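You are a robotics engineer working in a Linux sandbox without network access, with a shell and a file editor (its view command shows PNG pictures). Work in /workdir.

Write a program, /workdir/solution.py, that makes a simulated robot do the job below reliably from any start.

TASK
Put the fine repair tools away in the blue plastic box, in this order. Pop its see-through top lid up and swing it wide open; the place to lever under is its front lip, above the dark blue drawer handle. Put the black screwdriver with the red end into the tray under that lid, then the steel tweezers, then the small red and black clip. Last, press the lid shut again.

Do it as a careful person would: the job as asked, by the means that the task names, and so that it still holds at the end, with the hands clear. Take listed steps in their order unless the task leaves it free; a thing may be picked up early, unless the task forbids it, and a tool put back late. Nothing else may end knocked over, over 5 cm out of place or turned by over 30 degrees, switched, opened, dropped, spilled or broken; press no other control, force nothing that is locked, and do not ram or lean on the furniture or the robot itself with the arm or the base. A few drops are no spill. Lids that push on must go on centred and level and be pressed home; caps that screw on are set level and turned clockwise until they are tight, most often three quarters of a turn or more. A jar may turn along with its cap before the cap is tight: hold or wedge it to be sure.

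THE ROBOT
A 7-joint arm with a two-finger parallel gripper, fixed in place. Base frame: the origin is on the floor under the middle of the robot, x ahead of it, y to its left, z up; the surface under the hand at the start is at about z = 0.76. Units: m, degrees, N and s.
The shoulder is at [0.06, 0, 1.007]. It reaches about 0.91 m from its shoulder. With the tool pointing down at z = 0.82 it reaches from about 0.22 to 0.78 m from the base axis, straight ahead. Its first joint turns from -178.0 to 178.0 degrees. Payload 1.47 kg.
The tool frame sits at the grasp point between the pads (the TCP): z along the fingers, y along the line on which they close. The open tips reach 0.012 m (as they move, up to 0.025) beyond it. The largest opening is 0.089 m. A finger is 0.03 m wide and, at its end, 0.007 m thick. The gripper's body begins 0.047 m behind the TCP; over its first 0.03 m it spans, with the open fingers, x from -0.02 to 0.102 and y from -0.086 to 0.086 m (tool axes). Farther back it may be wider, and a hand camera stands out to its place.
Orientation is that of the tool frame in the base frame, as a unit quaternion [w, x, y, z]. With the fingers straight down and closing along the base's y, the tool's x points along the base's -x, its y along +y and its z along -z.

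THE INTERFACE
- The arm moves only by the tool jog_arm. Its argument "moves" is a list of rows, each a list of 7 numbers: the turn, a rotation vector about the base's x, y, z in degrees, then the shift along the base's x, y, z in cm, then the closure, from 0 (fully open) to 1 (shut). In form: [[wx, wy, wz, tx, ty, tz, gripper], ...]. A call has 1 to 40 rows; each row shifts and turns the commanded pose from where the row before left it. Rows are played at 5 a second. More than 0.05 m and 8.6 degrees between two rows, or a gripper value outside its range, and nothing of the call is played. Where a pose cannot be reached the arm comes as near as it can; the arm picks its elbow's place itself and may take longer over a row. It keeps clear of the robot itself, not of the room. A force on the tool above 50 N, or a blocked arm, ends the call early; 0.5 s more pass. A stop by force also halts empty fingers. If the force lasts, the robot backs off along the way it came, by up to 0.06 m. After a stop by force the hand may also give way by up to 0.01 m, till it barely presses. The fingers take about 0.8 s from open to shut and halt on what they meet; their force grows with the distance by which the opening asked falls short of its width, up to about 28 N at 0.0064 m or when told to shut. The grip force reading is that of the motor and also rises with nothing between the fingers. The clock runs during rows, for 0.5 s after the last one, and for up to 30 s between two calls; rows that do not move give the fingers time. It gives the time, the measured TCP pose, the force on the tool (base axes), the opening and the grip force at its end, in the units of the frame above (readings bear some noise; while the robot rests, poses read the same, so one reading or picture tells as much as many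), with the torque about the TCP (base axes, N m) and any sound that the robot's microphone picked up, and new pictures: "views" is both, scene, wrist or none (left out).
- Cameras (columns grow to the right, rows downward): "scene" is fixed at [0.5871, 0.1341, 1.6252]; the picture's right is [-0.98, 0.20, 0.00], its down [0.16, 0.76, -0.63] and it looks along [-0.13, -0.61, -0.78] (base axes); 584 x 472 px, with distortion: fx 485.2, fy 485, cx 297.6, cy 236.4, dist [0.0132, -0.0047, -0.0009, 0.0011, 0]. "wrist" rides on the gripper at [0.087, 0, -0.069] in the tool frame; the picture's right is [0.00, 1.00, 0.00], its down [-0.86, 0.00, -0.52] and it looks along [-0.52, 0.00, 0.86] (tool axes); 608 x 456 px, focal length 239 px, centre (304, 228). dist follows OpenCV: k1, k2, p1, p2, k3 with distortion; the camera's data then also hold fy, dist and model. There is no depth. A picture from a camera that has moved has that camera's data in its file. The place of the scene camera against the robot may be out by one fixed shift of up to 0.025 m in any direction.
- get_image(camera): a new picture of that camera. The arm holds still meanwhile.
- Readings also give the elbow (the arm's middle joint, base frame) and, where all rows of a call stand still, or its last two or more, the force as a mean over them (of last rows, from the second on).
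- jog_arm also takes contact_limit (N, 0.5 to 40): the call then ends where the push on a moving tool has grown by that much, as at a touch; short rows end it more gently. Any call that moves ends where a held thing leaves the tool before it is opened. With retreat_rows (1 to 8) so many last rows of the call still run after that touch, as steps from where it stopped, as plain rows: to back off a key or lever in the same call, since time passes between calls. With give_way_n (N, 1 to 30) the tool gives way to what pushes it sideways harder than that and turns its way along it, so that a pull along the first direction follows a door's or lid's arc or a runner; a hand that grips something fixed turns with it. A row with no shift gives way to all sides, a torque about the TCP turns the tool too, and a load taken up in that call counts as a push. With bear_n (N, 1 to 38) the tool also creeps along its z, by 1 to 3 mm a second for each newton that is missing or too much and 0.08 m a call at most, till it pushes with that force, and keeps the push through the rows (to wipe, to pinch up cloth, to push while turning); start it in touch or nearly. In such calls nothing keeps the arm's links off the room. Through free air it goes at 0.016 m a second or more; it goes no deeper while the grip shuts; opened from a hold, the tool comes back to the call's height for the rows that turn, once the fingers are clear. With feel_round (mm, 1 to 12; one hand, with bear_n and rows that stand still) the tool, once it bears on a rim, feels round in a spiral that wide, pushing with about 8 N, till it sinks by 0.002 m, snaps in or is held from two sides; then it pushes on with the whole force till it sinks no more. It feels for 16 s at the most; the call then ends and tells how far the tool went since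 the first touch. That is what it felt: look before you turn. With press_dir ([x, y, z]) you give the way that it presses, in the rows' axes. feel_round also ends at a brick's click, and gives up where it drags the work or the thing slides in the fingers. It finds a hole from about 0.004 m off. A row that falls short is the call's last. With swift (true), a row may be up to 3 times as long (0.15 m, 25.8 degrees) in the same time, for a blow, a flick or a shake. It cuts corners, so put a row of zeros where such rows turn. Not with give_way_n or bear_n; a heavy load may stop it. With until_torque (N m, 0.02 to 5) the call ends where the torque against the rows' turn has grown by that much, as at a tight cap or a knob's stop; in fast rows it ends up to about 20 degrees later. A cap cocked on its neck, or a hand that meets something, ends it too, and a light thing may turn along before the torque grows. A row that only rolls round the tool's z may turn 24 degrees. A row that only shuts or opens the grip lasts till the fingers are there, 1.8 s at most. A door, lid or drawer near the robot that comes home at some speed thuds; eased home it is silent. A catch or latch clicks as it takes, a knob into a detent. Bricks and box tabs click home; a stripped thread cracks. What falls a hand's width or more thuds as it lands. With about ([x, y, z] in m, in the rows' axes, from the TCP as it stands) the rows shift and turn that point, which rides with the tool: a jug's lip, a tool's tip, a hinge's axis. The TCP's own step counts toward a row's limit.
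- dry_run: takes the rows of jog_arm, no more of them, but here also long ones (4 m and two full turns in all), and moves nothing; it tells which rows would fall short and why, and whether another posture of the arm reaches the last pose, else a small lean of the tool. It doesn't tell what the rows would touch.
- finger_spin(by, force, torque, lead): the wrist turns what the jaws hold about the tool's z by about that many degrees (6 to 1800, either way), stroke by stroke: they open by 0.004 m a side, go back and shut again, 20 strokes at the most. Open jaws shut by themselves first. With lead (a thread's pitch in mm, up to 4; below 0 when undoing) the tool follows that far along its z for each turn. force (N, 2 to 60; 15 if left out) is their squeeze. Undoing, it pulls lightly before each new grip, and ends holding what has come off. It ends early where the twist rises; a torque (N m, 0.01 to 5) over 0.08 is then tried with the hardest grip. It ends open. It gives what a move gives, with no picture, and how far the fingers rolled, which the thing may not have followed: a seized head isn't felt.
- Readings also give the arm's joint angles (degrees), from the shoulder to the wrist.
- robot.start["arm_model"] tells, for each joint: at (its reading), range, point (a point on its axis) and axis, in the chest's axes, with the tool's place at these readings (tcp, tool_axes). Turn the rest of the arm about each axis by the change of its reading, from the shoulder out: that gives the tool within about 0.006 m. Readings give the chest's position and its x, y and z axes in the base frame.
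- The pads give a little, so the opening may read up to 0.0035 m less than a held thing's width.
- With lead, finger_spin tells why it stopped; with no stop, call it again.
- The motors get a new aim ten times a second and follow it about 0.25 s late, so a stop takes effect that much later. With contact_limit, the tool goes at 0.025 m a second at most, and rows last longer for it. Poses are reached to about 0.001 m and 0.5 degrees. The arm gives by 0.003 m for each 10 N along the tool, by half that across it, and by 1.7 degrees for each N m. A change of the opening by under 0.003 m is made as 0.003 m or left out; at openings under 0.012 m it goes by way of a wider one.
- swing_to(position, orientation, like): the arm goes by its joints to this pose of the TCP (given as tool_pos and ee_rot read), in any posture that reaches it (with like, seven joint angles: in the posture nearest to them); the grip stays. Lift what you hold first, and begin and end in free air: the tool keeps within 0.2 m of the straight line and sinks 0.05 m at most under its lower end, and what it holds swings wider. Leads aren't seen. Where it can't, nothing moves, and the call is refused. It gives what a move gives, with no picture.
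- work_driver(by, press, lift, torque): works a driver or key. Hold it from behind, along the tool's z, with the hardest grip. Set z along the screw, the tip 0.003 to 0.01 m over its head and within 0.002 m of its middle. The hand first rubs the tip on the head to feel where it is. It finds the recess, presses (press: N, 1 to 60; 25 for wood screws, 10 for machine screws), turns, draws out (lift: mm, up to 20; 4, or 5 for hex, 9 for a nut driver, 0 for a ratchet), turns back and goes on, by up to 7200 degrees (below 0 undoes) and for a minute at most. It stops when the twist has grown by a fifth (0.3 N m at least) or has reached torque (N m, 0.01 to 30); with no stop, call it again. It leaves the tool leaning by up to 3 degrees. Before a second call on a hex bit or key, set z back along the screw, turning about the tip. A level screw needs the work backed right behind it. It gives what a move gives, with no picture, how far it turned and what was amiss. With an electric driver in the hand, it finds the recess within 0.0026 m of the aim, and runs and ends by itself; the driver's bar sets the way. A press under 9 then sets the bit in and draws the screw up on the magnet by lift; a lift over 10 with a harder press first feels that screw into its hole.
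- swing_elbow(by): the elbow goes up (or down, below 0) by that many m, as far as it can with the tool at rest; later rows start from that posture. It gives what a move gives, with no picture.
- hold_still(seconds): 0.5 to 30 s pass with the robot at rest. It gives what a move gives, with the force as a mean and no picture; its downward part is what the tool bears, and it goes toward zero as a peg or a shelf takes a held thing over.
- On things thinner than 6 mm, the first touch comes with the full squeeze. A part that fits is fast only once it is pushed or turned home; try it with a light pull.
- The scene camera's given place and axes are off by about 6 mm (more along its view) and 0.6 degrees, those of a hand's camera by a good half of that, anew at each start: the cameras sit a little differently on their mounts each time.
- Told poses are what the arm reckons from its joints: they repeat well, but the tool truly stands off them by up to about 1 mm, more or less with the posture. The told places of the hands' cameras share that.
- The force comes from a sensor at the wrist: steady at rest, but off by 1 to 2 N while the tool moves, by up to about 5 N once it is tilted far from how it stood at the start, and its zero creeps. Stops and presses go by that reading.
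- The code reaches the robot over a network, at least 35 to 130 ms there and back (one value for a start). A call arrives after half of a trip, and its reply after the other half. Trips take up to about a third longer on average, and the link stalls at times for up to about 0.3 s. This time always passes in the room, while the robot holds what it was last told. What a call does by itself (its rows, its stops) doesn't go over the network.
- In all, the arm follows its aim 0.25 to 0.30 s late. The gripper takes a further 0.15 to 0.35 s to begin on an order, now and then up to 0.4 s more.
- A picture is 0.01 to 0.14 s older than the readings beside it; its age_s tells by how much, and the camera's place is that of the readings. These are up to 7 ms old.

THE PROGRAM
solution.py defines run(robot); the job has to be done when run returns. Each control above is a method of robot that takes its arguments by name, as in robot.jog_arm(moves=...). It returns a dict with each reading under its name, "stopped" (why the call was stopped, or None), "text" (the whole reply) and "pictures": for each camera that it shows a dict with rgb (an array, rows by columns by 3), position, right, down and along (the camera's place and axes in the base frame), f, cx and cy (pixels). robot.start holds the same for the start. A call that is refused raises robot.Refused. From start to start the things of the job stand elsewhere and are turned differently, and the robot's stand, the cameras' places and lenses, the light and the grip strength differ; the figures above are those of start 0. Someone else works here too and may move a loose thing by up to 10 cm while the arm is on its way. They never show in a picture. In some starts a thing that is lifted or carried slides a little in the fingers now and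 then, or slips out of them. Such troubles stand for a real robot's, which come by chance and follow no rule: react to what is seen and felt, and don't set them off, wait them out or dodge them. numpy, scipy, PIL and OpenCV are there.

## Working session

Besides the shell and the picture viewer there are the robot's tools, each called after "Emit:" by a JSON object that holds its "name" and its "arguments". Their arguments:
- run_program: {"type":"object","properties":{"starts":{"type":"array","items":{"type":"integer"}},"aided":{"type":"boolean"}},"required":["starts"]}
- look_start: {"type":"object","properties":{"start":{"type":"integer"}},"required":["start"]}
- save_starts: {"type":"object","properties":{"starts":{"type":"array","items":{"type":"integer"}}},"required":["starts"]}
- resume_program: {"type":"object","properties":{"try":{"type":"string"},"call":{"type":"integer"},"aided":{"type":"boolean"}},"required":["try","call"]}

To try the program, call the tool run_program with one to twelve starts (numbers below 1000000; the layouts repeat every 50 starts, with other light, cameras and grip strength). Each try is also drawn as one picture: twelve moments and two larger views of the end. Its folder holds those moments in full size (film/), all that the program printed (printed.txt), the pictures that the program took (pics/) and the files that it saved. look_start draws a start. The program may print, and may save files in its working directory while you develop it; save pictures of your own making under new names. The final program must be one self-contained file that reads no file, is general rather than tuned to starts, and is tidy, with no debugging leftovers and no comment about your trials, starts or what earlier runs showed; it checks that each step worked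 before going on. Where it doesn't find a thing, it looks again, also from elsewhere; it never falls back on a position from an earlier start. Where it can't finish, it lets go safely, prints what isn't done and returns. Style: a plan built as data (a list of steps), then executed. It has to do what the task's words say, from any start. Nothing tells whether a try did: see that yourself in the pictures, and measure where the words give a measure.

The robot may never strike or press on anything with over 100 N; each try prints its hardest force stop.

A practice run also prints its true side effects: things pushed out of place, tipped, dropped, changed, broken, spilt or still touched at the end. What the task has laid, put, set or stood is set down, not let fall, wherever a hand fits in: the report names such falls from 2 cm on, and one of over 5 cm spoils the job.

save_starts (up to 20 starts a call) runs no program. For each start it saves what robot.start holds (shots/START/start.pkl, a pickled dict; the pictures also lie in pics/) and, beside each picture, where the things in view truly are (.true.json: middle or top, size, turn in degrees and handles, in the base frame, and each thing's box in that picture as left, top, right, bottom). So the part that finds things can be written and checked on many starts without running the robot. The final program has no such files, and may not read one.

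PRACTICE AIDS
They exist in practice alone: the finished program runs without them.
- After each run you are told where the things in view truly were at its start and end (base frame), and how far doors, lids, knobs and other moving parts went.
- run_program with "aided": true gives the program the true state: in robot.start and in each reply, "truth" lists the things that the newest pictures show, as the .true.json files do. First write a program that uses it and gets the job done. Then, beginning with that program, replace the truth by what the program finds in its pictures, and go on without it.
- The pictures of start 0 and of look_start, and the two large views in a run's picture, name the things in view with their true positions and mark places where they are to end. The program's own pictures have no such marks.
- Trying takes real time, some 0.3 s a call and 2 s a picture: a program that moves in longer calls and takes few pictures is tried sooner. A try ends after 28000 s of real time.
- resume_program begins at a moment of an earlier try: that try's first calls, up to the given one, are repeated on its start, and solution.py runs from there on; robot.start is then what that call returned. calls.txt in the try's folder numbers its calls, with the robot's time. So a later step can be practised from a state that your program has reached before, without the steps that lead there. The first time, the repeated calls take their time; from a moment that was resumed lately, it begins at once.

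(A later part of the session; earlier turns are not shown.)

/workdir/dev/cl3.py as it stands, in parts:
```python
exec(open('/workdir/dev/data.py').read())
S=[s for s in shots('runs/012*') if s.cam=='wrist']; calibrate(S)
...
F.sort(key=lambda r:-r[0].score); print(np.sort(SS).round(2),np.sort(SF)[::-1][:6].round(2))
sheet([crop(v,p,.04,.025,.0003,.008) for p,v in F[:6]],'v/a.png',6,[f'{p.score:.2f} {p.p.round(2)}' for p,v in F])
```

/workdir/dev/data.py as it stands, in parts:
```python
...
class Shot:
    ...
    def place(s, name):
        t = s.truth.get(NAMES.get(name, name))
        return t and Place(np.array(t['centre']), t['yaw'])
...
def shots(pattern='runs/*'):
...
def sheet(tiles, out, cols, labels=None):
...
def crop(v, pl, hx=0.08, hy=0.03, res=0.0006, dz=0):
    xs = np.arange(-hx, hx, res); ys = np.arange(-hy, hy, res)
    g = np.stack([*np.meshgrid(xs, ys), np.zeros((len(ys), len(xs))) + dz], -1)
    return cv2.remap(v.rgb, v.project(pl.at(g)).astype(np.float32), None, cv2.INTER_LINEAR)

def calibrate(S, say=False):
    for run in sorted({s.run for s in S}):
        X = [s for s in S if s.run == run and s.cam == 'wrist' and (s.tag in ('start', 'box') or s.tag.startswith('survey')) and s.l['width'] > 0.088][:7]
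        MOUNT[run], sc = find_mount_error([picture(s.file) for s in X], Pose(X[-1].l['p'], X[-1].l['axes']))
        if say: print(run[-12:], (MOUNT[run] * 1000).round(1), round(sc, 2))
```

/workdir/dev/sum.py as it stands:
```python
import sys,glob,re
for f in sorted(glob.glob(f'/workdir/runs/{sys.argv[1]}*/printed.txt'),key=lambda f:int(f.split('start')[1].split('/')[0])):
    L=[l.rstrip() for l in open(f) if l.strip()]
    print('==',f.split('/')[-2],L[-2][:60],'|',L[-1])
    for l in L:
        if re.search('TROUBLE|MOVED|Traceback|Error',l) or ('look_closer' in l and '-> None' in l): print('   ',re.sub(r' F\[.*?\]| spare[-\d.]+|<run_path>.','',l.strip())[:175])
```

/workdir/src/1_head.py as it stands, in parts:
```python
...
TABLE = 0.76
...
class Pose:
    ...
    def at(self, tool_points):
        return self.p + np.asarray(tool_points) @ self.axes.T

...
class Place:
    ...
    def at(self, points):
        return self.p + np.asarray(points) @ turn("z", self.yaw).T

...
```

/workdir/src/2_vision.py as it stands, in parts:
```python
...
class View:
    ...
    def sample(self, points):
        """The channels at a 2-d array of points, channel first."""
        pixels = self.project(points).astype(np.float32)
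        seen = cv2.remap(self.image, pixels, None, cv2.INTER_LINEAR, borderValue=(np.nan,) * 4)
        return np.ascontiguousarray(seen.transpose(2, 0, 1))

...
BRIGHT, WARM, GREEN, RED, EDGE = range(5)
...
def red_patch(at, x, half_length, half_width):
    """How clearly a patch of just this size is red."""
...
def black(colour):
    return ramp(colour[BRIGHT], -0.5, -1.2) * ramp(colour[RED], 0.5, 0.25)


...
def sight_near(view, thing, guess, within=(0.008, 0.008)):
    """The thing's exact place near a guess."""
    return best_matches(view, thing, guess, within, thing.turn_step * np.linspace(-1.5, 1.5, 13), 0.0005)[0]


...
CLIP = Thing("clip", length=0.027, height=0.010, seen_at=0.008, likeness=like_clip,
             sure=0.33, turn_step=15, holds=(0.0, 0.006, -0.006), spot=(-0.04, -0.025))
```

Emit:
{"name": "run_program", "arguments": {"starts": [124,127,130,131,132,133,134,135,136,123], "aided": true}}

```text
start 124: the program ran to its end; ended at 348 s after 121 calls; force stops 0; side effects: none; picture: runs/015_start124/film.png
truly, at the start (base frame, m): organiser lid middle [0.574, -0.52, 0.871], turned to -0.0 degrees (shut 0.0, open 95.0); precision screwdriver middle [0.787, -0.205, 0.767], turned 55.0 degrees; organiser top tray top [0.575, -0.52, 0.829], turned -92.0 degrees; steel tweezers middle [0.272, -0.164, 0.76], turned -73.0 degrees; red clip middle [0.326, -0.474, 0.765], turned -19.0 degrees
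truly, at the end (base frame, m): organiser lid middle [0.574, -0.52, 0.871], turned to -0.0 degrees (shut 0.0, open 95.0); precision screwdriver middle [0.58, -0.484, 0.834], turned 0.0 degrees; organiser top tray top [0.576, -0.52, 0.829], turned -92.0 degrees; steel tweezers middle [0.574, -0.514, 0.83], turned 0.0 degrees; red clip middle [0.534, -0.549, 0.835], turned 0.0 degrees; tweezer leg middle [0.577, -0.514, 0.834], turned to -0.0 degrees (shut 0.0, open 4.0); sim tray middle [0.529, -0.49, 0.772], turned -117.0 degrees; blue organiser box middle [0.576, -0.52, 0.804], turned -90.0 degrees; organiser drawer middle [0.571, -0.52, 0.784], slid to 0.0 (shut 0.0, open 0.117); sim tray middle [0.538, -0.55, 0.772], turned -76.0 degrees; loose phone speaker middle [0.35, -0.2, 0.762], turned -90.0 degrees; black test lead middle [0.734, -0.335, 0.765]; red test lead middle [0.762, -0.414, 0.764]; yellow box lid middle [0.75, -0.596, 0.799], turned to -0.0 degrees (shut 0.0, open 110.0); short pry tool middle [0.767, -0.347, 0.764], turned -29.0 degrees; yellow parts box middle [0.75, -0.596, 0.778], turned -113.0 degrees
truly, parts that move: organiser lid turns from 0 (shut) to 95 (open) degrees: -0 at the start, -0 to 90.3 on the way, -0 at the end; tweezer leg turns from 0 (shut) to 4 (open) degrees: -0 at the start, -0 to -0 on the way, -0 at the end; organiser drawer slides from 0 (shut) to 117 (open) mm: 0 at the start, 0 to 0 on the way, 0 at the end; outer buckle strap turns from 0 (shut) to 80 (open) degrees: -0 at the start, -0 to -0 on the way, -0 at the end; inner buckle strap turns from 0 (shut) to 80 (open) degrees: 0 at the start, 0 to 0 on the way, 0 at the end; inner tail strap turns from 0 (shut) to 80 (open) degrees: 0 at the start, 0 to 0 on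 the way, 0 at the end; outer tail strap turns from 0 (shut) to 80 (open) degrees: -0 at the start, -0 to -0 on the way, -0 at the end; yellow box lid turns from 0 (shut) to 110 (open) degrees: -0 at the start, -0 to -0 on the way, -0 at the end

start 127: the program ran to its end; ended at 492 s after 188 calls; force stops 0; side effects: none; picture: runs/015_start127/film.png
truly, at the start (base frame, m): organiser lid middle [0.574, -0.52, 0.871], turned to -0.0 degrees (shut 0.0, open 95.0); precision screwdriver middle [0.787, -0.205, 0.767], turned 55.0 degrees; organiser top tray top [0.575, -0.52, 0.829], turned -92.0 degrees; steel tweezers middle [0.305, -0.096, 0.76], turned -70.0 degrees; red clip middle [0.533, -0.281, 0.765], turned 155.0 degrees
truly, at the end (base frame, m): organiser lid middle [0.574, -0.52, 0.871], turned to -0.0 degrees (shut 0.0, open 95.0); precision screwdriver middle [0.554, -0.473, 0.834], turned 0.0 degrees; organiser top tray top [0.575, -0.52, 0.829], turned -92.0 degrees; steel tweezers middle [0.575, -0.521, 0.83], turned 0.0 degrees; red clip middle [0.534, -0.556, 0.835], turned 0.0 degrees; tweezer leg middle [0.578, -0.521, 0.834], turned to -0.0 degrees (shut 0.0, open 4.0); sim tray middle [0.529, -0.49, 0.772], turned -117.0 degrees; blue organiser box middle [0.575, -0.52, 0.804], turned -90.0 degrees; organiser drawer middle [0.57, -0.52, 0.784], slid to 0.0 (shut 0.0, open 0.117); sim tray middle [0.537, -0.55, 0.772], turned -76.0 degrees; loose phone speaker middle [0.35, -0.2, 0.762], turned -90.0 degrees; black test lead middle [0.734, -0.335, 0.765]; red test lead middle [0.762, -0.414, 0.764]; yellow box lid middle [0.75, -0.596, 0.799], turned to -0.0 degrees (shut 0.0, open 110.0); short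 pry tool middle [0.767, -0.347, 0.764], turned -29.0 degrees; yellow parts box middle [0.75, -0.596, 0.778], turned -113.0 degrees
truly, parts that move: organiser lid turns from 0 (shut) to 95 (open) degrees: -0 at the start, -0 to 90.3 on the way, -0 at the end; tweezer leg turns from 0 (shut) to 4 (open) degrees: -0 at the start, -0 to 0.3 on the way, -0 at the end; organiser drawer slides from 0 (shut) to 117 (open) mm: 0 at the start, 0 to 0 on the way, 0 at the end; outer buckle strap turns from 0 (shut) to 80 (open) degrees: -0 at the start, -0 to -0 on the way, -0 at the end; inner buckle strap turns from 0 (shut) to 80 (open) degrees: 0 at the start, 0 to 0 on the way, 0 at the end; inner tail strap turns from 0 (shut) to 80 (open) degrees: 0 at the start, 0 to 0 on the way, 0 at the end; outer tail strap turns from 0 (shut) to 80 (open) degrees: -0 at the start, -0 to -0 on the way, -0 at the end; yellow box lid turns from 0 (shut) to 110 (open) degrees: -0 at the start, -0 to -0 on the way, -0 at the end

start 130: the program ran to its end; ended at 387 s after 146 calls; force stops 0; side effects: none; picture: runs/015_start130/film.png
truly, at the start (base frame, m): organiser lid middle [0.524, -0.57, 0.871], turned to -0.0 degrees (shut 0.0, open 95.0); precision screwdriver middle [0.737, -0.255, 0.767], turned 55.0 degrees; organiser top tray top [0.525, -0.57, 0.829], turned -92.0 degrees; steel tweezers middle [0.322, -0.437, 0.76], turned 72.0 degrees; red clip middle [0.277, -0.529, 0.765], turned 60.0 degrees; loose phone speaker middle [0.3, -0.25, 0.762], turned -90.0 degrees; tweezer leg middle [0.323, -0.434, 0.764], turned to -0.0 degrees (shut 0.0, open 4.0)
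truly, at the end (base frame, m): organiser lid middle [0.523, -0.57, 0.871], turned to -0.0 degrees (shut 0.0, open 95.0); precision screwdriver middle [0.526, -0.532, 0.834], turned -1.0 degrees; organiser top tray top [0.524, -0.57, 0.829], turned -92.0 degrees; steel tweezers middle [0.523, -0.564, 0.83], turned -1.0 degrees; red clip middle [0.476, -0.594, 0.835], turned 0.0 degrees; tweezer leg middle [0.526, -0.564, 0.834], turned to -0.0 degrees (shut 0.0, open 4.0); blue organiser box middle [0.524, -0.57, 0.804], turned -90.0 degrees; organiser drawer middle [0.52, -0.57, 0.784], slid to 0.0 (shut 0.0, open 0.117); loose phone speaker middle [0.3, -0.25, 0.762], turned -90.0 degrees; black test lead middle [0.684, -0.385, 0.765]; red test lead middle [0.712, -0.464, 0.764]; yellow box lid middle [0.7, -0.646, 0.799], turned to -0.0 degrees (shut 0.0, open 110.0); short pry tool middle [0.717, -0.397, 0.764], turned -29.0 degrees; yellow parts box middle [0.7, -0.646, 0.778], turned -113.0 degrees; smart watch middle [0.4, -0.8, 0.765], turned -90.0 degrees; inner tail strap middle [0.433, -0.8, 0.761], turned to 0.0 degrees (shut 0.0, open 80.0)
truly, parts that move: organiser lid turns from 0 (shut) to 95 (open) degrees: -0 at the start, -0 to 90.3 on the way, -0 at the end; tweezer leg turns from 0 (shut) to 4 (open) degrees: -0 at the start, -0 to 0.1 on the way, -0 at the end; organiser drawer slides from 0 (shut) to 117 (open) mm: 0 at the start, 0 to 0 on the way, 0 at the end; outer buckle strap turns from 0 (shut) to 80 (open) degrees: -0 at the start, -0 to -0 on the way, -0 at the end; inner buckle strap turns from 0 (shut) to 80 (open) degrees: 0 at the start, 0 to 0 on the way, 0 at the end; inner tail strap turns from 0 (shut) to 80 (open) degrees: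 0 at the start, 0 to 0 on the way, 0 at the end; outer tail strap turns from 0 (shut) to 80 (open) degrees: -0 at the start, -0 to -0 on the way, -0 at the end; yellow box lid turns from 0 (shut) to 110 (open) degrees: -0 at the start, -0 to -0 on the way, -0 at the end

start 131: the program ran to its end; ended at 328 s after 117 calls; force stops 0; side effects: none; picture: runs/015_start131/film.png
truly, at the start (base frame, m): organiser lid middle [0.524, -0.52, 0.871], turned to -0.0 degrees (shut 0.0, open 95.0); precision screwdriver middle [0.737, -0.205, 0.767], turned 55.0 degrees; organiser top tray top [0.525, -0.52, 0.829], turned -92.0 degrees; red clip middle [0.283, -0.421, 0.765], turned 54.0 degrees; tweezer leg middle [0.371, -0.373, 0.764], turned to -0.0 degrees (shut 0.0, open 4.0)
truly, at the end (base frame, m): organiser lid middle [0.524, -0.52, 0.871], turned to -0.0 degrees (shut 0.0, open 95.0); precision screwdriver middle [0.526, -0.484, 0.834], turned 1.0 degrees; organiser top tray top [0.525, -0.52, 0.829], turned -92.0 degrees; steel tweezers middle [0.524, -0.514, 0.83], turned 1.0 degrees; red clip middle [0.485, -0.545, 0.835], turned 1.0 degrees; tweezer leg middle [0.527, -0.514, 0.834], turned to -0.0 degrees (shut 0.0, open 4.0); blue organiser box middle [0.525, -0.52, 0.804], turned -90.0 degrees; organiser drawer middle [0.52, -0.52, 0.784], slid to 0.0 (shut 0.0, open 0.117); loose phone speaker middle [0.3, -0.2, 0.762], turned -90.0 degrees; black test lead middle [0.684, -0.335, 0.765]; red test lead middle [0.712, -0.414, 0.764]; yellow box lid middle [0.7, -0.596, 0.799], turned to -0.0 degrees (shut 0.0, open 110.0); short pry tool middle [0.717, -0.347, 0.764], turned -29.0 degrees; yellow parts box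 middle [0.7, -0.596, 0.778], turned -113.0 degrees; smart watch middle [0.4, -0.75, 0.765], turned -90.0 degrees; inner tail strap middle [0.433, -0.75, 0.761], turned to 0.0 degrees (shut 0.0, open 80.0)
truly, parts that move: organiser lid turns from 0 (shut) to 95 (open) degrees: -0 at the start, -0 to 90.5 on the way, -0 at the end; tweezer leg turns from 0 (shut) to 4 (open) degrees: -0 at the start, -0 to -0 on the way, -0 at the end; organiser drawer slides from 0 (shut) to 117 (open) mm: 0 at the start, 0 to 0 on the way, 0 at the end; outer buckle strap turns from 0 (shut) to 80 (open) degrees: -0 at the start, -0 to -0 on the way, -0 at the end; inner buckle strap turns from 0 (shut) to 80 (open) degrees: 0 at the start, 0 to 0 on the way, 0 at the end; inner tail strap turns from 0 (shut) to 80 (open) degrees: 0 at the start, 0 to 0 on the way, 0 at the end; outer tail strap turns from 0 (shut) to 80 (open) degrees: -0 at the start, -0 to -0 on the way, -0 at the end; yellow box lid turns from 0 (shut) to 110 (open) degrees: -0 at the start, -0 to -0 on the way, -0 at the end

start 132: the program ran to its end; ended at 345 s after 119 calls; force stops 0; side effects: none; picture: runs/015_start132/film.png
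truly, at the start (base frame, m): organiser lid middle [0.524, -0.52, 0.871], turned to -0.0 degrees (shut 0.0, open 95.0); precision screwdriver middle [0.737, -0.205, 0.767], turned 55.0 degrees; organiser top tray top [0.525, -0.52, 0.829], turned -92.0 degrees; steel tweezers middle [0.393, -0.236, 0.76], turned -62.0 degrees; red clip middle [0.317, -0.549, 0.765], turned -67.0 degrees
truly, at the end (base frame, m): organiser lid middle [0.524, -0.521, 0.871], turned to -0.0 degrees (shut 0.0, open 95.0); precision screwdriver middle [0.525, -0.483, 0.834], turned 1.0 degrees; steel tweezers middle [0.519, -0.514, 0.83], turned 0.0 degrees; red clip middle [0.483, -0.544, 0.835], turned -180.0 degrees; tweezer leg middle [0.522, -0.514, 0.834], turned to -0.0 degrees (shut 0.0, open 4.0); sim tray middle [0.478, -0.49, 0.772], turned -116.0 degrees; blue organiser box middle [0.525, -0.521, 0.804], turned -90.0 degrees; organiser drawer middle [0.52, -0.521, 0.784], slid to 0.0 (shut 0.0, open 0.117); sim tray middle [0.487, -0.551, 0.772], turned -75.0 degrees; loose phone speaker middle [0.3, -0.2, 0.762], turned -90.0 degrees; black test lead middle [0.684, -0.335, 0.765]; red test lead middle [0.712, -0.414, 0.764]; yellow box lid middle [0.7, -0.596, 0.799], turned to -0.0 degrees (shut 0.0, open 110.0); short pry tool middle [0.717, -0.347, 0.764], turned -29.0 degrees; yellow parts box middle [0.7, -0.596, 0.778], turned -113.0 degrees; smart watch middle [0.4, -0.75, 0.765], turned -90.0 degrees
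truly, parts that move: organiser lid turns from 0 (shut) to 95 (open) degrees: -0 at the start, -0 to 89.2 on the way, -0 at the end; tweezer leg turns from 0 (shut) to 4 (open) degrees: -0 at the start, -0 to 0.3 on the way, -0 at the end; organiser drawer slides from 0 (shut) to 117 (open) mm: 0 at the start, 0 to 0 on the way, 0 at the end; outer buckle strap turns from 0 (shut) to 80 (open) degrees: -0 at the start, -0 to -0 on the way, -0 at the end; inner buckle strap turns from 0 (shut) to 80 (open) degrees: 0 at the start, 0 to 0 on the way, 0 at the end; inner tail strap turns from 0 (shut) to 80 (open) degrees: 0 at the start, 0 to 0 on the way, 0 at the end; outer tail strap turns from 0 (shut) to 80 (open) degrees: -0 at the start, -0 to -0 on the way, -0 at the end; yellow box lid turns from 0 (shut) to 110 (open) degrees: -0 at the start, -0 to -0 on the way, -0 at the end

start 133: the program ran to its end; ended at 339 s after 119 calls; force stops 0; side effects: none; picture: runs/015_start133/film.png
truly, at the start (base frame, m): organiser lid middle [0.524, -0.57, 0.871], turned to -0.0 degrees (shut 0.0, open 95.0); precision screwdriver middle [0.737, -0.255, 0.767], turned 55.0 degrees; organiser top tray top [0.525, -0.57, 0.829], turned -92.0 degrees; red clip middle [0.295, -0.309, 0.765], turned -100.0 degrees
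truly, at the end (base frame, m): organiser lid middle [0.523, -0.57, 0.871], turned to -0.0 degrees (shut 0.0, open 95.0); precision screwdriver middle [0.526, -0.531, 0.834], turned 0.0 degrees; steel tweezers middle [0.524, -0.564, 0.83], turned 1.0 degrees; red clip middle [0.484, -0.599, 0.835], turned 180.0 degrees; tweezer leg middle [0.527, -0.564, 0.834], turned to -0.0 degrees (shut 0.0, open 4.0); blue organiser box middle [0.524, -0.57, 0.804], turned -90.0 degrees; organiser drawer middle [0.52, -0.57, 0.784], slid to 0.0 (shut 0.0, open 0.117); loose phone speaker middle [0.3, -0.25, 0.762], turned -90.0 degrees; black test lead middle [0.684, -0.385, 0.765]; red test lead middle [0.712, -0.464, 0.764]; yellow box lid middle [0.7, -0.646, 0.799], turned to -0.0 degrees (shut 0.0, open 110.0); short pry tool middle [0.717, -0.397, 0.764], turned -29.0 degrees; yellow parts box middle [0.7, -0.646, 0.778], turned -113.0 degrees; smart watch middle [0.4, -0.8, 0.765], turned -90.0 degrees; inner tail strap middle [0.433, -0.8, 0.761], turned to 0.0 degrees (shut 0.0, open 80.0); outer tail strap middle [0.458, -0.8, 0.761], turned to -0.0 degrees (shut 0.0, open 80.0)
truly, parts that move: organiser lid turns from 0 (shut) to 95 (open) degrees: -0 at the start, -0 to 90.5 on the way, -0 at the end; tweezer leg turns from 0 (shut) to 4 (open) degrees: -0 at the start, -0 to -0 on the way, -0 at the end; organiser drawer slides from 0 (shut) to 117 (open) mm: 0 at the start, 0 to 0 on the way, 0 at the end; outer buckle strap turns from 0 (shut) to 80 (open) degrees: -0 at the start, -0 to -0 on the way, -0 at the end; inner buckle strap turns from 0 (shut) to 80 (open) degrees: 0 at the start, 0 to 0 on the way, 0 at the end; inner tail strap turns from 0 (shut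) to 80 (open) degrees: 0 at the start, 0 to 0 on the way, 0 at the end; outer tail strap turns from 0 (shut) to 80 (open) degrees: -0 at the start, -0 to -0 on the way, -0 at the end; yellow box lid turns from 0 (shut) to 110 (open) degrees: -0 at the start, -0 to -0 on the way, -0 at the end

start 134: the program ran to its end; ended at 386 s after 148 calls; force stops 0; side effects: none; picture: runs/015_start134/film.png
truly, at the start (base frame, m): organiser lid middle [0.574, -0.52, 0.871], turned to -0.0 degrees (shut 0.0, open 95.0); precision screwdriver middle [0.787, -0.205, 0.767], turned 55.0 degrees; organiser top tray top [0.575, -0.52, 0.829], turned -92.0 degrees; steel tweezers middle [0.403, -0.313, 0.76], turned 178.0 degrees; red clip middle [0.555, -0.291, 0.765], turned 106.0 degrees; loose phone speaker middle [0.35, -0.2, 0.762], turned -90.0 degrees
truly, at the end (base frame, m): organiser lid middle [0.573, -0.52, 0.871], turned to -0.0 degrees (shut 0.0, open 95.0); precision screwdriver middle [0.578, -0.482, 0.834], turned 1.0 degrees; organiser top tray top [0.575, -0.52, 0.829], turned -92.0 degrees; steel tweezers middle [0.576, -0.515, 0.83], turned 1.0 degrees; red clip middle [0.534, -0.549, 0.835], turned 1.0 degrees; tweezer leg middle [0.579, -0.515, 0.834], turned to -0.0 degrees (shut 0.0, open 4.0); blue organiser box middle [0.575, -0.52, 0.804], turned -90.0 degrees; organiser drawer middle [0.57, -0.52, 0.784], slid to 0.0 (shut 0.0, open 0.117); loose phone speaker middle [0.35, -0.2, 0.762], turned -90.0 degrees; black test lead middle [0.734, -0.335, 0.765]; red test lead middle [0.762, -0.414, 0.764]; yellow box lid middle [0.75, -0.596, 0.799], turned to -0.0 degrees (shut 0.0, open 110.0); short pry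 tool middle [0.767, -0.347, 0.764], turned -29.0 degrees; yellow parts box middle [0.75, -0.596, 0.778], turned -113.0 degrees; smart watch middle [0.45, -0.75, 0.765], turned -90.0 degrees; inner tail strap middle [0.483, -0.75, 0.761], turned to 0.0 degrees (shut 0.0, open 80.0)
truly, parts that move: organiser lid turns from 0 (shut) to 95 (open) degrees: -0 at the start, -0 to 91.2 on the way, -0 at the end; tweezer leg turns from 0 (shut) to 4 (open) degrees: -0 at the start, -0 to 0.1 on the way, -0 at the end; organiser drawer slides from 0 (shut) to 117 (open) mm: 0 at the start, 0 to 0 on the way, 0 at the end; outer buckle strap turns from 0 (shut) to 80 (open) degrees: -0 at the start, -0 to -0 on the way, -0 at the end; inner buckle strap turns from 0 (shut) to 80 (open) degrees: 0 at the start, 0 to 0 on the way, 0 at the end; inner tail strap turns from 0 (shut) to 80 (open) degrees: 0 at the start, 0 to 0 on the way, 0 at the end; outer tail strap turns from 0 (shut) to 80 (open) degrees: -0 at the start, -0 to -0 on the way, -0 at the end; yellow box lid turns from 0 (shut) to 110 (open) degrees: -0 at the start, -0 to -0 on the way, -0 at the end

start 135: the program ran to its end; ended at 329 s after 119 calls; force stops 0; side effects: none; picture: runs/015_start135/film.png
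truly, at the start (base frame, m): organiser lid middle [0.574, -0.52, 0.871], turned to -0.0 degrees (shut 0.0, open 95.0); precision screwdriver middle [0.787, -0.205, 0.767], turned 55.0 degrees; organiser top tray top [0.575, -0.52, 0.829], turned -92.0 degrees; steel tweezers middle [0.391, -0.453, 0.76], turned 86.0 degrees; red clip middle [0.439, -0.261, 0.765], turned 34.0 degrees
truly, at the end (base frame, m): organiser lid middle [0.573, -0.52, 0.871], turned to -0.0 degrees (shut 0.0, open 95.0); precision screwdriver middle [0.58, -0.485, 0.834], turned -1.0 degrees; organiser top tray top [0.574, -0.52, 0.829], turned -92.0 degrees; steel tweezers middle [0.573, -0.52, 0.83], turned 0.0 degrees; red clip middle [0.534, -0.555, 0.835], turned 0.0 degrees; tweezer leg middle [0.576, -0.52, 0.834], turned to -0.0 degrees (shut 0.0, open 4.0); blue organiser box middle [0.574, -0.52, 0.804], turned -90.0 degrees; organiser drawer middle [0.57, -0.52, 0.784], slid to 0.0 (shut 0.0, open 0.117); loose phone speaker middle [0.35, -0.2, 0.762], turned -90.0 degrees; black test lead middle [0.734, -0.335, 0.765]; red test lead middle [0.762, -0.414, 0.764]; yellow box lid middle [0.75, -0.596, 0.799], turned to -0.0 degrees (shut 0.0, open 110.0); short pry tool middle [0.767, -0.347, 0.764], turned -29.0 degrees; yellow parts box middle [0.75, -0.596, 0.778], turned -113.0 degrees; smart watch middle [0.45, -0.75, 0.765], turned -90.0 degrees; inner tail strap middle [0.483, -0.75, 0.761], turned to 0.0 degrees (shut 0.0, open 80.0)
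truly, parts that move: organiser lid turns from 0 (shut) to 95 (open) degrees: -0 at the start, -0 to 90.5 on the way, -0 at the end; tweezer leg turns from 0 (shut) to 4 (open) degrees: -0 at the start, -0 to 0.1 on the way, -0 at the end; organiser drawer slides from 0 (shut) to 117 (open) mm: 0 at the start, 0 to 0 on the way, 0 at the end; outer buckle strap turns from 0 (shut) to 80 (open) degrees: -0 at the start, -0 to -0 on the way, -0 at the end; inner buckle strap turns from 0 (shut) to 80 (open) degrees: 0 at the start, 0 to 0 on the way, 0 at the end; inner tail strap turns from 0 (shut) to 80 (open) degrees: 0 at the start, 0 to 0 on the way, 0 at the end; outer tail strap turns from 0 (shut) to 80 (open) degrees: -0 at the start, -0 to -0 on the way, -0 at the end; yellow box lid turns from 0 (shut) to 110 (open) degrees: -0 at the start, -0 to -0 on the way, -0 at the end

start 136: the program ran to its end; ended at 412 s after 145 calls; force stops 0; side effects: none; picture: runs/015_start136/film.png
truly, at the start (base frame, m): organiser lid middle [0.524, -0.47, 0.871], turned to -0.0 degrees (shut 0.0, open 95.0); precision screwdriver middle [0.737, -0.155, 0.767], turned 55.0 degrees; organiser top tray top [0.525, -0.47, 0.829], turned -92.0 degrees; red clip middle [0.211, -0.293, 0.765], turned -95.0 degrees; tweezer leg middle [0.374, -0.157, 0.764], turned to -0.0 degrees (shut 0.0, open 4.0); loose phone speaker middle [0.3, -0.15, 0.762], turned -90.0 degrees
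truly, at the end (base frame, m): organiser lid middle [0.523, -0.47, 0.871], turned to -0.0 degrees (shut 0.0, open 95.0); precision screwdriver middle [0.523, -0.435, 0.834], turned 0.0 degrees; steel tweezers middle [0.524, -0.465, 0.83], turned 0.0 degrees; red clip middle [0.487, -0.495, 0.835], turned -180.0 degrees; tweezer leg middle [0.527, -0.465, 0.834], turned to -0.0 degrees (shut 0.0, open 4.0); blue organiser box middle [0.524, -0.47, 0.804], turned -90.0 degrees; organiser drawer middle [0.52, -0.47, 0.784], slid to 0.0 (shut 0.0, open 0.117); loose phone speaker middle [0.3, -0.15, 0.762], turned -90.0 degrees; black test lead middle [0.684, -0.285, 0.765]; red test lead middle [0.712, -0.364, 0.764]; yellow box lid middle [0.7, -0.546, 0.799], turned to -0.0 degrees (shut 0.0, open 110.0); short pry tool middle [0.717, -0.297, 0.764], turned -29.0 degrees; yellow parts box middle [0.7, -0.546, 0.778], turned -113.0 degrees; smart watch middle [0.4, -0.7, 0.765], turned -90.0 degrees; inner tail strap middle [0.433, -0.7, 0.761], turned to 0.0 degrees (shut 0.0, open 80.0); outer tail strap middle [0.458, -0.7, 0.761], turned to -0.0 degrees (shut 0.0, open 80.0)
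truly, parts that move: organiser lid turns from 0 (shut) to 95 (open) degrees: -0 at the start, -0 to 90.4 on the way, -0 at the end; tweezer leg turns from 0 (shut) to 4 (open) degrees: -0 at the start, -0 to 0.1 on the way, -0 at the end; organiser drawer slides from 0 (shut) to 117 (open) mm: 0 at the start, 0 to 0 on the way, 0 at the end; outer buckle strap turns from 0 (shut) to 80 (open) degrees: -0 at the start, -0 to -0 on the way, -0 at the end; inner buckle strap turns from 0 (shut) to 80 (open) degrees: 0 at the start, 0 to 0 on the way, 0 at the end; inner tail strap turns from 0 (shut) to 80 (open) degrees: 0 at the start, 0 to 0 on the way, 0 at the end; outer tail strap turns from 0 (shut) to 80 (open) degrees: -0 at the start, -0 to -0 on the way, -0 at the end; yellow box lid turns from 0 (shut) to 110 (open) degrees: -0 at the start, -0 to -0 on the way, -0 at the end

start 123: the program ran to its end; ended at 376 s after 136 calls; force stops 0; side effects: none; picture: runs/015_start123/film.png
truly, at the start (base frame, m): organiser lid middle [0.524, -0.47, 0.871], turned to -0.0 degrees (shut 0.0, open 95.0); precision screwdriver middle [0.737, -0.155, 0.767], turned 55.0 degrees; steel tweezers middle [0.383, -0.274, 0.76], turned 0.0 degrees; red clip middle [0.212, -0.103, 0.765], turned 31.0 degrees
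truly, at the end (base frame, m): organiser lid middle [0.523, -0.47, 0.871], turned to -0.0 degrees (shut 0.0, open 95.0); precision screwdriver middle [0.551, -0.421, 0.834], turned 0.0 degrees; organiser top tray top [0.524, -0.47, 0.829], turned -92.0 degrees; steel tweezers middle [0.522, -0.466, 0.83], turned 0.0 degrees; red clip middle [0.487, -0.5, 0.835], turned 180.0 degrees; tweezer leg middle [0.525, -0.466, 0.834], turned to -0.0 degrees (shut 0.0, open 4.0); sim tray middle [0.478, -0.439, 0.772], turned -117.0 degrees; blue organiser box middle [0.524, -0.47, 0.804], turned -90.0 degrees; organiser drawer middle [0.52, -0.47, 0.784], slid to 0.0 (shut 0.0, open 0.117); loose phone speaker middle [0.3, -0.15, 0.762], turned -90.0 degrees; black test lead middle [0.684, -0.285, 0.765]; red test lead middle [0.712, -0.364, 0.764]; yellow box lid middle [0.7, -0.546, 0.799], turned to -0.0 degrees (shut 0.0, open 110.0); short pry tool middle [0.717, -0.297, 0.764], turned -29.0 degrees; yellow parts box middle [0.7, -0.546, 0.778], turned -113.0 degrees; smart watch middle [0.4, -0.7, 0.765], turned -90.0 degrees
truly, parts that move: organiser lid turns from 0 (shut) to 95 (open) degrees: -0 at the start, -0 to 89.7 on the way, -0 at the end; tweezer leg turns from 0 (shut) to 4 (open) degrees: -0 at the start, -0 to -0 on the way, -0 at the end; organiser drawer slides from 0 (shut) to 117 (open) mm: 0 at the start, 0 to 0 on the way, 0 at the end; outer buckle strap turns from 0 (shut) to 80 (open) degrees: -0 at the start, -0 to -0 on the way, -0 at the end; inner buckle strap turns from 0 (shut) to 80 (open) degrees: 0 at the start, 0 to 0 on the way, 0 at the end; inner tail strap turns from 0 (shut) to 80 (open) degrees: 0 at the start, 0 to 0 on the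 way, 0 at the end; outer tail strap turns from 0 (shut) to 80 (open) degrees: -0 at the start, -0 to -0 on the way, -0 at the end; yellow box lid turns from 0 (shut) to 110 (open) degrees: -0 at the start, -0 to -0 on the way, -0 at the end
```

```bash
cd /workdir && python3 dev/sum.py 015; for s in 127 123; do echo == $s; grep -v '^\s*$' runs/015_start$s/printed.txt | grep -E 'screwdriver|TROUBLE|MOVED' | cut -c1-220; done
```

```text
== 015_start123 All three tools are in the tray and the lid is shut. | cpu 79 clock 376.3
    245.6 look_closer clip -> None guess [0.2104 -0.1084 0.760 y45 s0.56] true [0.212, -0.103, 0.765] 31.0 tilt 0
    254.3 look_closer clip -> None guess [0.7118 -0.1924 0.760 y-150 s0.40] true [0.212, -0.103, 0.765] 31.0 tilt 0
== 015_start124 All three tools are in the tray and the lid is shut. | cpu 71 clock 347.6
== 015_start127 All three tools are in the tray and the lid is shut. | cpu 91 clock 491.7
    136.7 look_closer screwdriver -> None guess [0.5228 -0.3305 0.760 y-96 s0.34] true [0.787, -0.205, 0.767] 55.0 tilt 0
    TROUBLE Trouble: the clip is no longer there <[0.5319, -0.2828, 0.7676] h146 pitch0 side0> w0.0293 j[-8, 31, -25, 108, 18, 44, -9]   None
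    TROUBLE Slipped: it slipped out of the fingers <[0.5279, -0.2884, 0.7913] h130 pitch-1 side1> w0.0 j[-33, 25, 2, 110, -2, 44, 21] stopped in row 3:   stopped in row 3: the hel
    MOVED red clip [0.533, -0.281, 0.765] 155.0 -> [0.52, -0.286, 0.765] 104.0 0 at tray red clip
== 015_start130 All three tools are in the tray and the lid is shut. | cpu 88 clock 387.0
    MOVED steel tweezers [0.322, -0.437, 0.76] 72.0 -> [0.372, -0.355, 0.76] 74.0 2 at down steel tweezers
    TROUBLE Trouble: the tweezers is no longer there <[0.3193, -0.4462, 0.7686] h72 pitch0 side-0> w0.0288 j[-35, 25, -26, 117, 17, 41, 36]   None
== 015_start131 All three tools are in the tray and the lid is shut. | cpu 70 clock 328.2
== 015_start132 All three tools are in the tray and the lid is shut. | cpu 71 clock 344.6
== 015_start133 All three tools are in the tray and the lid is shut. | cpu 71 clock 338.7
== 015_start134 All three tools are in the tray and the lid is shut. | cpu 74 clock 385.8
    TROUBLE Trouble: the clip is no longer there <[0.5542, -0.2926, 0.7682] h107 pitch0 side-0> w0.0288 j[-35, 32, 4, 103, -3, 45, 45]   None
== 015_start135 All three tools are in the tray and the lid is shut. | cpu 68 clock 329.2
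== 015_start136 All three tools are in the tray and the lid is shut. | cpu 90 clock 411.6
    TROUBLE Trouble: the tweezers is no longer there <[0.3691, -0.1456, 0.8046] h-66 pitch0 side0> w0.0283 j[49, -39, -77, 150, -50, 53, -102]   None
    MOVED steel tweezers [0.373, -0.154, 0.76] -66.0 -> [0.386, -0.215, 0.76] -65.0 2 at survey
== 127
       sightings screwdriver [0.5777 -0.2940 0.760 y-17 s0.22] [0.5559 -0.3203 0.760 y-57 s0.20] true [0.787, -0.205, 0.767] 55.0 tilt 0
 136.7 look_closer screwdriver -> None guess [0.5228 -0.3305 0.760 y-96 s0.34] true [0.787, -0.205, 0.767] 55.0 tilt 0
       sightings screwdriver [0.7870 -0.2055 0.760 y56 s0.52] [0.8386 -0.2660 0.760 y25 s0.39] true [0.787, -0.205, 0.767] 55.0 tilt 0
 147.2 look_closer screwdriver -> [0.7870 -0.2055 0.760 y56 s0.52] guess [0.7194 -0.2733 0.760 y-141 s0.31] true [0.787, -0.205, 0.767] 55.0 tilt 0
       near screwdriver [0.7869 -0.2048 0.760 y55 s0.58] true [0.787, -0.205, 0.767] 55.0 tilt 0
       near screwdriver [0.7900 -0.2021 0.760 y56 s0.53] true [0.787, -0.205, 0.767] 55.0 tilt 0
       near screwdriver [0.7868 -0.2059 0.764 y56 s0.50] true [0.787, -0.205, 0.767] 55.0 tilt 0
 168.9 pick screwdriver -> None <[0.7794, -0.2149, 0.7699] h56 pitch20 side-3 spare0.009> w0.0099
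 168.9 lay_pose screwdriver -> <[0.5625, -0.486, 0.8341] h-0 pitch20 side0 spare0.083> 
       near screwdriver [0.5692 -0.4838 0.872 y0 s0.40] true [0.575, -0.484, 0.874] 0.0 tilt 3
 178.3 check_load screwdriver -> None load [0.5683 -0.4847 0.871 y0 s0.00] true [0.575, -0.484, 0.874] 0.0 tilt 3
 178.3 lay_pose screwdriver -> <[0.5685, -0.486, 0.8341] h-0 pitch20 side0 spare0.079> 
       sightings screwdriver [0.5798 -0.4858 0.829 y-0 s0.69] [0.5030 -0.5267 0.829 y-124 s0.02] true [0.581, -0.486, 0.834] 0.0 tilt 0
   TROUBLE <run_path>.Trouble: the clip is no longer there <[0.5319, -0.2828, 0.7676] h146 pitch0 side0 spare0.173> F[0.5, -0.5, 0.5] w0.0293 j[-8, 31, -25, 108, 18, 44, -9]   None
   TROUBLE <run_path>.Slipped: it slipped out of the fingers <[0.5279, -0.2884, 0.7913] h130 pitch-1 side1 spare0.175> F[0.7, -0.2, 0.6] w0.0 j[-33, 25, 2, 110, -2, 44, 21] stopped in row 3:   stopped in row 3: the held 
   MOVED red clip [0.533, -0.281, 0.765] 155.0 -> [0.52, -0.286, 0.765] 104.0 0 at tray red clip
== 123
 126.2 look_closer screwdriver -> [0.7371 -0.1555 0.760 y56 s0.67] guess [0.7363 -0.1550 0.760 y56 s0.54] true [0.737, -0.155, 0.767] 55.0 tilt 0
       near screwdriver [0.7369 -0.1541 0.760 y56 s0.67] true [0.737, -0.155, 0.767] 55.0 tilt 0
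       near screwdriver [0.7381 -0.1532 0.760 y56 s0.61] true [0.737, -0.155, 0.767] 55.0 tilt 0
       near screwdriver [0.7366 -0.1545 0.763 y55 s0.62] true [0.737, -0.155, 0.767] 55.0 tilt 0
 143.6 pick screwdriver -> None <[0.7308, -0.1644, 0.7629] h56 pitch-0 side0 spare0.033> w0.01
 143.6 lay_pose screwdriver -> <[0.5104, -0.4351, 0.829] h0 pitch-0 side0 spare0.091> 
       near screwdriver [0.5179 -0.4350 0.870 y2 s0.45] true [0.52, -0.435, 0.875] 1.0 tilt 19
 152.8 check_load screwdriver -> None load [0.5177 -0.4347 0.870 y0 s0.00] true [0.52, -0.435, 0.875] 1.0 tilt 19
 152.8 lay_pose screwdriver -> <[0.5129, -0.4351, 0.829] h0 pitch-0 side0 spare0.089> 
       sightings screwdriver [0.5218 -0.4361 0.829 y-1 s0.45] [0.5424 -0.4199 0.829 y-106 s0.01] true [0.524, -0.436, 0.834] 0.0 tilt 0
```

```bash
cd /workdir && python3 - <<'E'
exec(open('dev/data.py').read())
for r in ('015_start127','015_start123'):
    print(r); last=None
    for s in shots('runs/'+r):
        if s.cam!='wrist': continue
        t=[x for x in (s.l['truth'] or []) if x['name']=='precision screwdriver']
        if t and s.l['clock']>170: print('  ',round(s.l['clock']),s.tag,t[0]['centre'],t[0]['yaw'],t[0].get('tilt'))
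E
for r in 014_start101 015_start127 015_start134; do echo == $r; grep -v '^\s*$' runs/$r/printed.txt | grep -E 'clip' | cut -c1-170 | head -14; done
```

```text
015_start127
   178 over precision screwdriver [0.575, -0.484, 0.874] 0.0 3
   196 tray precision screwdriver [0.581, -0.486, 0.834] 0.0 0
   230 far steel tweezers [0.581, -0.486, 0.834] 0.0 0
   236 near steel tweezers [0.581, -0.486, 0.834] 0.0 0
   238 down steel tweezers [0.581, -0.486, 0.834] 0.0 0
   259 over steel tweezers [0.581, -0.486, 0.834] 0.0 0
   275 tray steel tweezers [0.554, -0.473, 0.834] 0.0 0
   291 far red clip [0.554, -0.473, 0.834] 0.0 0
   297 near red clip [0.554, -0.473, 0.834] 0.0 0
   299 down red clip [0.554, -0.473, 0.834] 0.0 0
   312 tray red clip [0.554, -0.473, 0.834] 0.0 0
   317 survey [0.554, -0.473, 0.834] 0.0 0
   322 survey [0.554, -0.473, 0.834] 0.0 0
   326 survey [0.554, -0.473, 0.834] 0.0 0
   329 survey [0.554, -0.473, 0.834] 0.0 0
   332 survey [0.554, -0.473, 0.834] 0.0 0
   335 survey [0.554, -0.473, 0.834] 0.0 0
   346 far red clip [0.554, -0.473, 0.834] 0.0 0
   351 near red clip [0.554, -0.473, 0.834] 0.0 0
   354 down red clip [0.554, -0.473, 0.834] 0.0 0
   372 tray red clip [0.554, -0.473, 0.834] 0.0 0
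   376 survey [0.554, -0.473, 0.834] 0.0 0
   381 survey [0.554, -0.473, 0.834] 0.0 0
   385 survey [0.554, -0.473, 0.834] 0.0 0
   389 survey [0.554, -0.473, 0.834] 0.0 0
   393 survey [0.554, -0.473, 0.834] 0.0 0
   397 survey [0.554, -0.473, 0.834] 0.0 0
   406 far red clip [0.554, -0.473, 0.834] 0.0 0
   412 near red clip [0.554, -0.473, 0.834] 0.0 0
   414 down red clip [0.554, -0.473, 0.834] 0.0 0
   432 over red clip [0.554, -0.473, 0.834] 0.0 0
   447 tray red clip [0.554, -0.473, 0.834] 0.0 0
   492 shut [0.554, -0.473, 0.834] 0.0 0
015_start123
   192 far steel tweezers [0.524, -0.436, 0.834] 0.0 0
   197 near steel tweezers [0.524, -0.436, 0.834] 0.0 0
   199 down steel tweezers [0.524, -0.436, 0.834] 0.0 0
   212 over steel tweezers [0.524, -0.436, 0.834] 0.0 0
   227 tray steel tweezers [0.551, -0.421, 0.834] 0.0 0
   246 far red clip [0.551, -0.421, 0.834] 0.0 0
   254 far red clip [0.551, -0.421, 0.834] 0.0 0
   259 survey [0.551, -0.421, 0.834] 0.0 0
   265 survey [0.551, -0.421, 0.834] 0.0 0
   268 survey [0.551, -0.421, 0.834] 0.0 0
   271 survey [0.551, -0.421, 0.834] 0.0 0
   275 survey [0.551, -0.421, 0.834] 0.0 0
   278 survey [0.551, -0.421, 0.834] 0.0 0
   291 far red clip [0.551, -0.421, 0.834] 0.0 0
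   296 near red clip [0.551, -0.421, 0.834] 0.0 0
   299 down red clip [0.551, -0.421, 0.834] 0.0 0
   318 over red clip [0.551, -0.421, 0.834] 0.0 0
   333 tray red clip [0.551, -0.421, 0.834] 0.0 0
   376 shut [0.551, -0.421, 0.834] 0.0 0
== 014_start101
 245.4 look_closer clip -> [0.3895 -0.2114 0.760 y165 s0.61] guess [0.3900 -0.2115 0.760 y169 s0.55] true [0.388, -0.211, 0.765] 164.0 tilt 0
       near clip [0.3890 -0.2113 0.760 y161 s0.66] true [0.388, -0.211, 0.765] 164.0 tilt 0
       near clip [0.3866 -0.2121 0.760 y165 s0.08] true [0.388, -0.211, 0.765] 164.0 tilt 0
While trying to put the clip into the tray: the clip is no longer there.
   TROUBLE <run_path>.Trouble: the clip is no longer there <[0.3896, -0.2107, 0.7684] h161 pitch0 side0 spare0.332> F[0.0, 0.3, 0.0] w0.0291 j[18, 7, -50, 145, 10, 31, -2
       sightings clip [0.4463 -0.5893 0.829 y0 s0.00] [0.4463 -0.5893 0.829 y0 s0.00] true [0.388, -0.211, 0.765] 164.0 tilt 0
 310.9 look_closer clip -> [0.3876 -0.2113 0.760 y166 s0.35] guess [0.3882 -0.2094 0.760 y162 s0.62] true [0.388, -0.211, 0.765] 164.0 tilt 0
       near clip [0.3881 -0.2115 0.760 y162 s0.65] true [0.388, -0.211, 0.765] 164.0 tilt 0
       near clip [0.3875 -0.2118 0.760 y162 s0.55] true [0.388, -0.211, 0.765] 164.0 tilt 0
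       near clip [0.3870 -0.2116 0.760 y162 s0.55] true [0.388, -0.211, 0.765] 164.0 tilt 0
 329.7 pick clip -> None <[0.3882, -0.2113, 0.7605] h-17 pitch-0 side-0 spare0.333> w0.012
 329.7 lay_pose clip -> <[0.4887, -0.5502, 0.829] h0 pitch-0 side0 spare0.020> 
       near clip [0.5060 -0.5477 0.871 y180 s0.00] true [0.487, -0.551, 0.876] 179.0 tilt 0
 337.2 check_load clip -> None load [0.4862 -0.5505 0.871 y0 s0.00] true [0.487, -0.551, 0.876] 179.0 tilt 0
== 015_start127
 291.1 look_closer clip -> [0.5333 -0.2824 0.760 y150 s0.52] guess [0.5315 -0.2837 0.760 y154 s0.58] true [0.533, -0.281, 0.765] 155.0 tilt 0
       near clip [0.5323 -0.2830 0.760 y146 s0.47] true [0.533, -0.281, 0.765] 155.0 tilt 0
       near clip [0.5321 -0.2816 0.760 y150 s0.13] true [0.533, -0.281, 0.765] 155.0 tilt 0
While trying to put the clip into the tray: the clip is no longer there.
   TROUBLE <run_path>.Trouble: the clip is no longer there <[0.5319, -0.2828, 0.7676] h146 pitch0 side0 spare0.173> F[0.5, -0.5, 0.5] w0.0293 j[-8, 31, -25, 108, 18, 44, 
       sightings clip [0.4925 -0.5895 0.829 y-0 s0.00] [0.4925 -0.5895 0.829 y-0 s0.00] true [0.533, -0.281, 0.765] 155.0 tilt 0
 345.9 look_closer clip -> [0.5329 -0.2826 0.760 y150 s0.50] guess [0.5320 -0.2833 0.760 y154 s0.63] true [0.533, -0.281, 0.765] 155.0 tilt 0
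       near clip [0.5323 -0.2828 0.760 y147 s0.48] true [0.533, -0.281, 0.765] 155.0 tilt 0
       near clip [0.5321 -0.2821 0.760 y150 s0.11] true [0.533, -0.281, 0.765] 155.0 tilt 0
       near clip [0.5329 -0.2827 0.761 y150 s0.10] true [0.533, -0.281, 0.765] 155.0 tilt 0
 359.6 pick clip -> None <[0.5327, -0.2829, 0.761] h146 pitch-0 side-0 spare0.174> w0.012
 359.6 lay_pose clip -> <[0.5338, -0.5559, 0.8309] h-0 pitch-0 side-9 spare0.020> 
While trying to put the clip into the tray: it slipped out of the fingers.
   MOVED red clip [0.533, -0.281, 0.765] 155.0 -> [0.52, -0.286, 0.765] 104.0 0 at tray red clip
== 015_start134
 254.2 look_closer clip -> [0.5553 -0.2914 0.760 y110 s0.55] guess [0.5557 -0.2912 0.760 y114 s0.52] true [0.555, -0.291, 0.765] 106.0 tilt 0
       near clip [0.5548 -0.2916 0.760 y107 s0.61] true [0.555, -0.291, 0.765] 106.0 tilt 0
       near clip [0.5540 -0.2908 0.760 y103 s0.12] true [0.555, -0.291, 0.765] 106.0 tilt 0
While trying to put the clip into the tray: the clip is no longer there.
   TROUBLE <run_path>.Trouble: the clip is no longer there <[0.5542, -0.2926, 0.7682] h107 pitch0 side-0 spare0.150> F[0.2, 0.1, -0.2] w0.0288 j[-35, 32, 4, 103, -3, 45, 
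       sightings clip [0.4933 -0.5887 0.829 y0 s0.00] [0.4933 -0.5887 0.829 y0 s0.00] true [0.555, -0.291, 0.765] 106.0 tilt 0
 304.5 look_closer clip -> [0.5554 -0.2924 0.760 y112 s0.55] guess [0.5543 -0.2913 0.760 y115 s0.53] true [0.555, -0.291, 0.765] 106.0 tilt 0
       near clip [0.5546 -0.2916 0.760 y108 s0.59] true [0.555, -0.291, 0.765] 106.0 tilt 0
       near clip [0.5541 -0.2902 0.760 y104 s0.10] true [0.555, -0.291, 0.765] 106.0 tilt 0
       near clip [0.5543 -0.2907 0.760 y104 s0.10] true [0.555, -0.291, 0.765] 106.0 tilt 0
 318.3 pick clip -> None <[0.5545, -0.2918, 0.7605] h107 pitch-0 side0 spare0.151> w0.012
 318.3 lay_pose clip -> <[0.5345, -0.5496, 0.8303] h0 pitch-0 side-6 spare0.014> 
       near clip [0.5153 -0.5528 0.874 y1 s0.00] true [0.535, -0.549, 0.877] 1.0 tilt 6
 327.3 check_load clip -> None load [0.5350 -0.5492 0.874 y0 s0.00] true [0.535, -0.549, 0.877] 1.0 tilt 6
```

```bash
cd /workdir && python3 - <<'E'
exec(open('dev/data.py').read())
T=[];L=[]
for r in ('014_start101','015_start127','015_start134','015_start131'):
    S=[s for s in shots('runs/'+r) if s.cam=='wrist']; calibrate(S)
    s=[s for s in S if s.tag=='down red clip'][0]
    v=s.view; t=s.place('clip'); t=replace(t,p=np.r_[t.p[:2],TABLE])
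    T.append(v.rgb[170:400,190:420]); L.append(r)
    p=sight_near(v,CLIP,t)
    c=crop(v,t,0.03,0.03,0.06/230,dz=0.008); T.append(c); L.append(f'{p.score:.2f}')
    g=t.at(np.dstack([*np.meshgrid(np.linspace(-.03,.03,230),np.linspace(-.03,.03,230)),np.full((230,230),.008)]))
    f=v.sample(g); T.append(np.nan_to_num(f[RED],nan=1)*255); L.append('red'); T.append(np.nan_to_num(f[BRIGHT]+2,nan=2)*120); L.append('bright')
sheet(T,'v/a.png',4,L)
E
```

```text
(no output)
```

View /workdir/v/a.png

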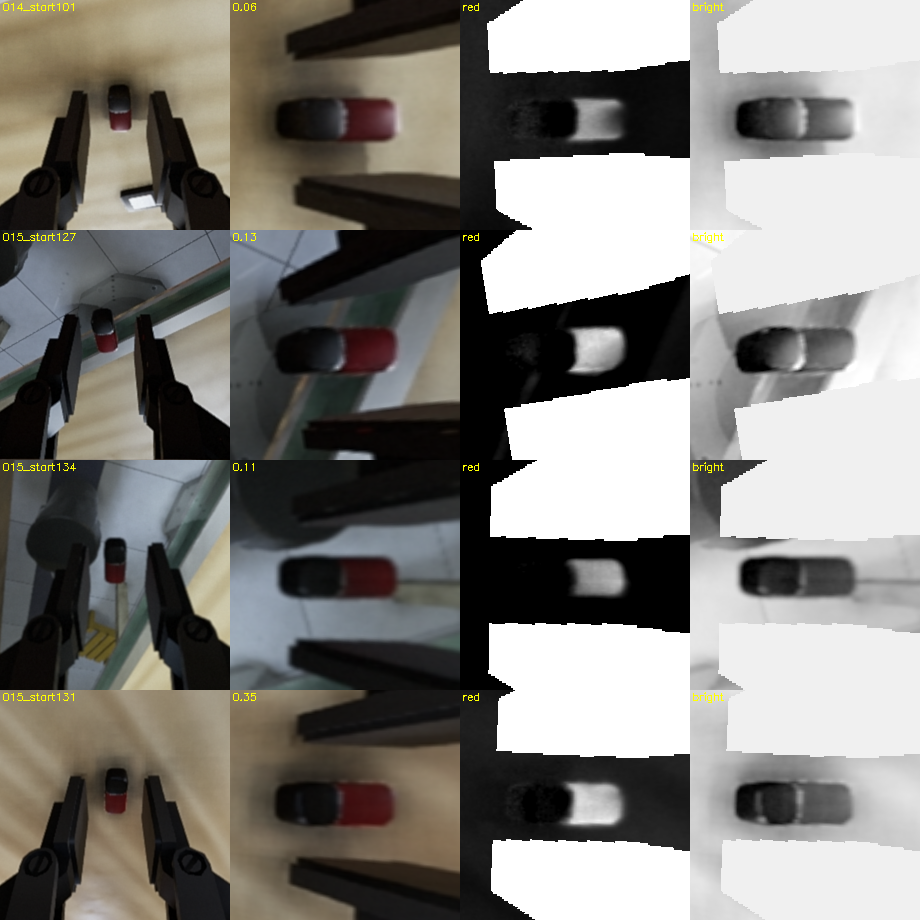

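```bash
cd /workdir && cat > dev/cc.py <<'E'
exec(open('/workdir/dev/data.py').read())
for r in ('014_start101','015_start127','015_start134','015_start131'):
    S=[s for s in shots('runs/'+r) if s.cam=='wrist']; calibrate(S)
    s=[s for s in S if s.tag=='down red clip'][0]
    v=s.view; t=s.place('clip'); t=replace(t,p=np.r_[t.p[:2],TABLE])
    p=sight_near(v,CLIP,t)
    at=lambda x,y: v.sample(p.at([[[x,y,.008]]]))[:,0,0]
    print(r,round(p.score,2),'patch',red_patch(at,0.0052,0.0082,0.006).round(2),'black',[float(black(at(x,y)).round(2)) for x, y in ((-0.006, -0.0035), (-0.006, 0.0035), (-0.011, -0.003), (-0.011, 0.003))])
    for y in (0,0.004,0.0095): print('  ',np.array([at(x,y)[RED] for x in np.arange(-.014,.024,.002)]).round(2))
    print('  B',np.array([at(x,0.003)[BRIGHT] for x in np.arange(-.014,.024,.002)]).round(2))
E
python3 dev/cc.py
```

```text
Traceback (most recent call last):
  File "/workdir/dev/cc.py", line 8, in <module>
    print(r,round(p.score,2),'patch',red_patch(at,0.0052,0.0082,0.006).round(2),'black',[float(black(at(x,y)).round(2)) for x, y in ((-0.006, -0.0035), (-0.006, 0.0035), (-0.011, -0.003), (-0.011, 0.003))])
                                     ~~~~~~~~~^^^^^^^^^^^^^^^^^^^^^^^^
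  File "src", line 402, in red_patch
  File "src", line 386, in level
ValueError: Unable to avoid copy while creating an array as requested.
If using `np.array(obj, copy=False)` replace it with `np.asarray(obj)` to allow a copy when needed (no behavior change in NumPy 1.x).
For more details, see https://numpy.org/devdocs/numpy_2_0_migration_guide.html#adapting-to-changes-in-the-copy-keyword.
```

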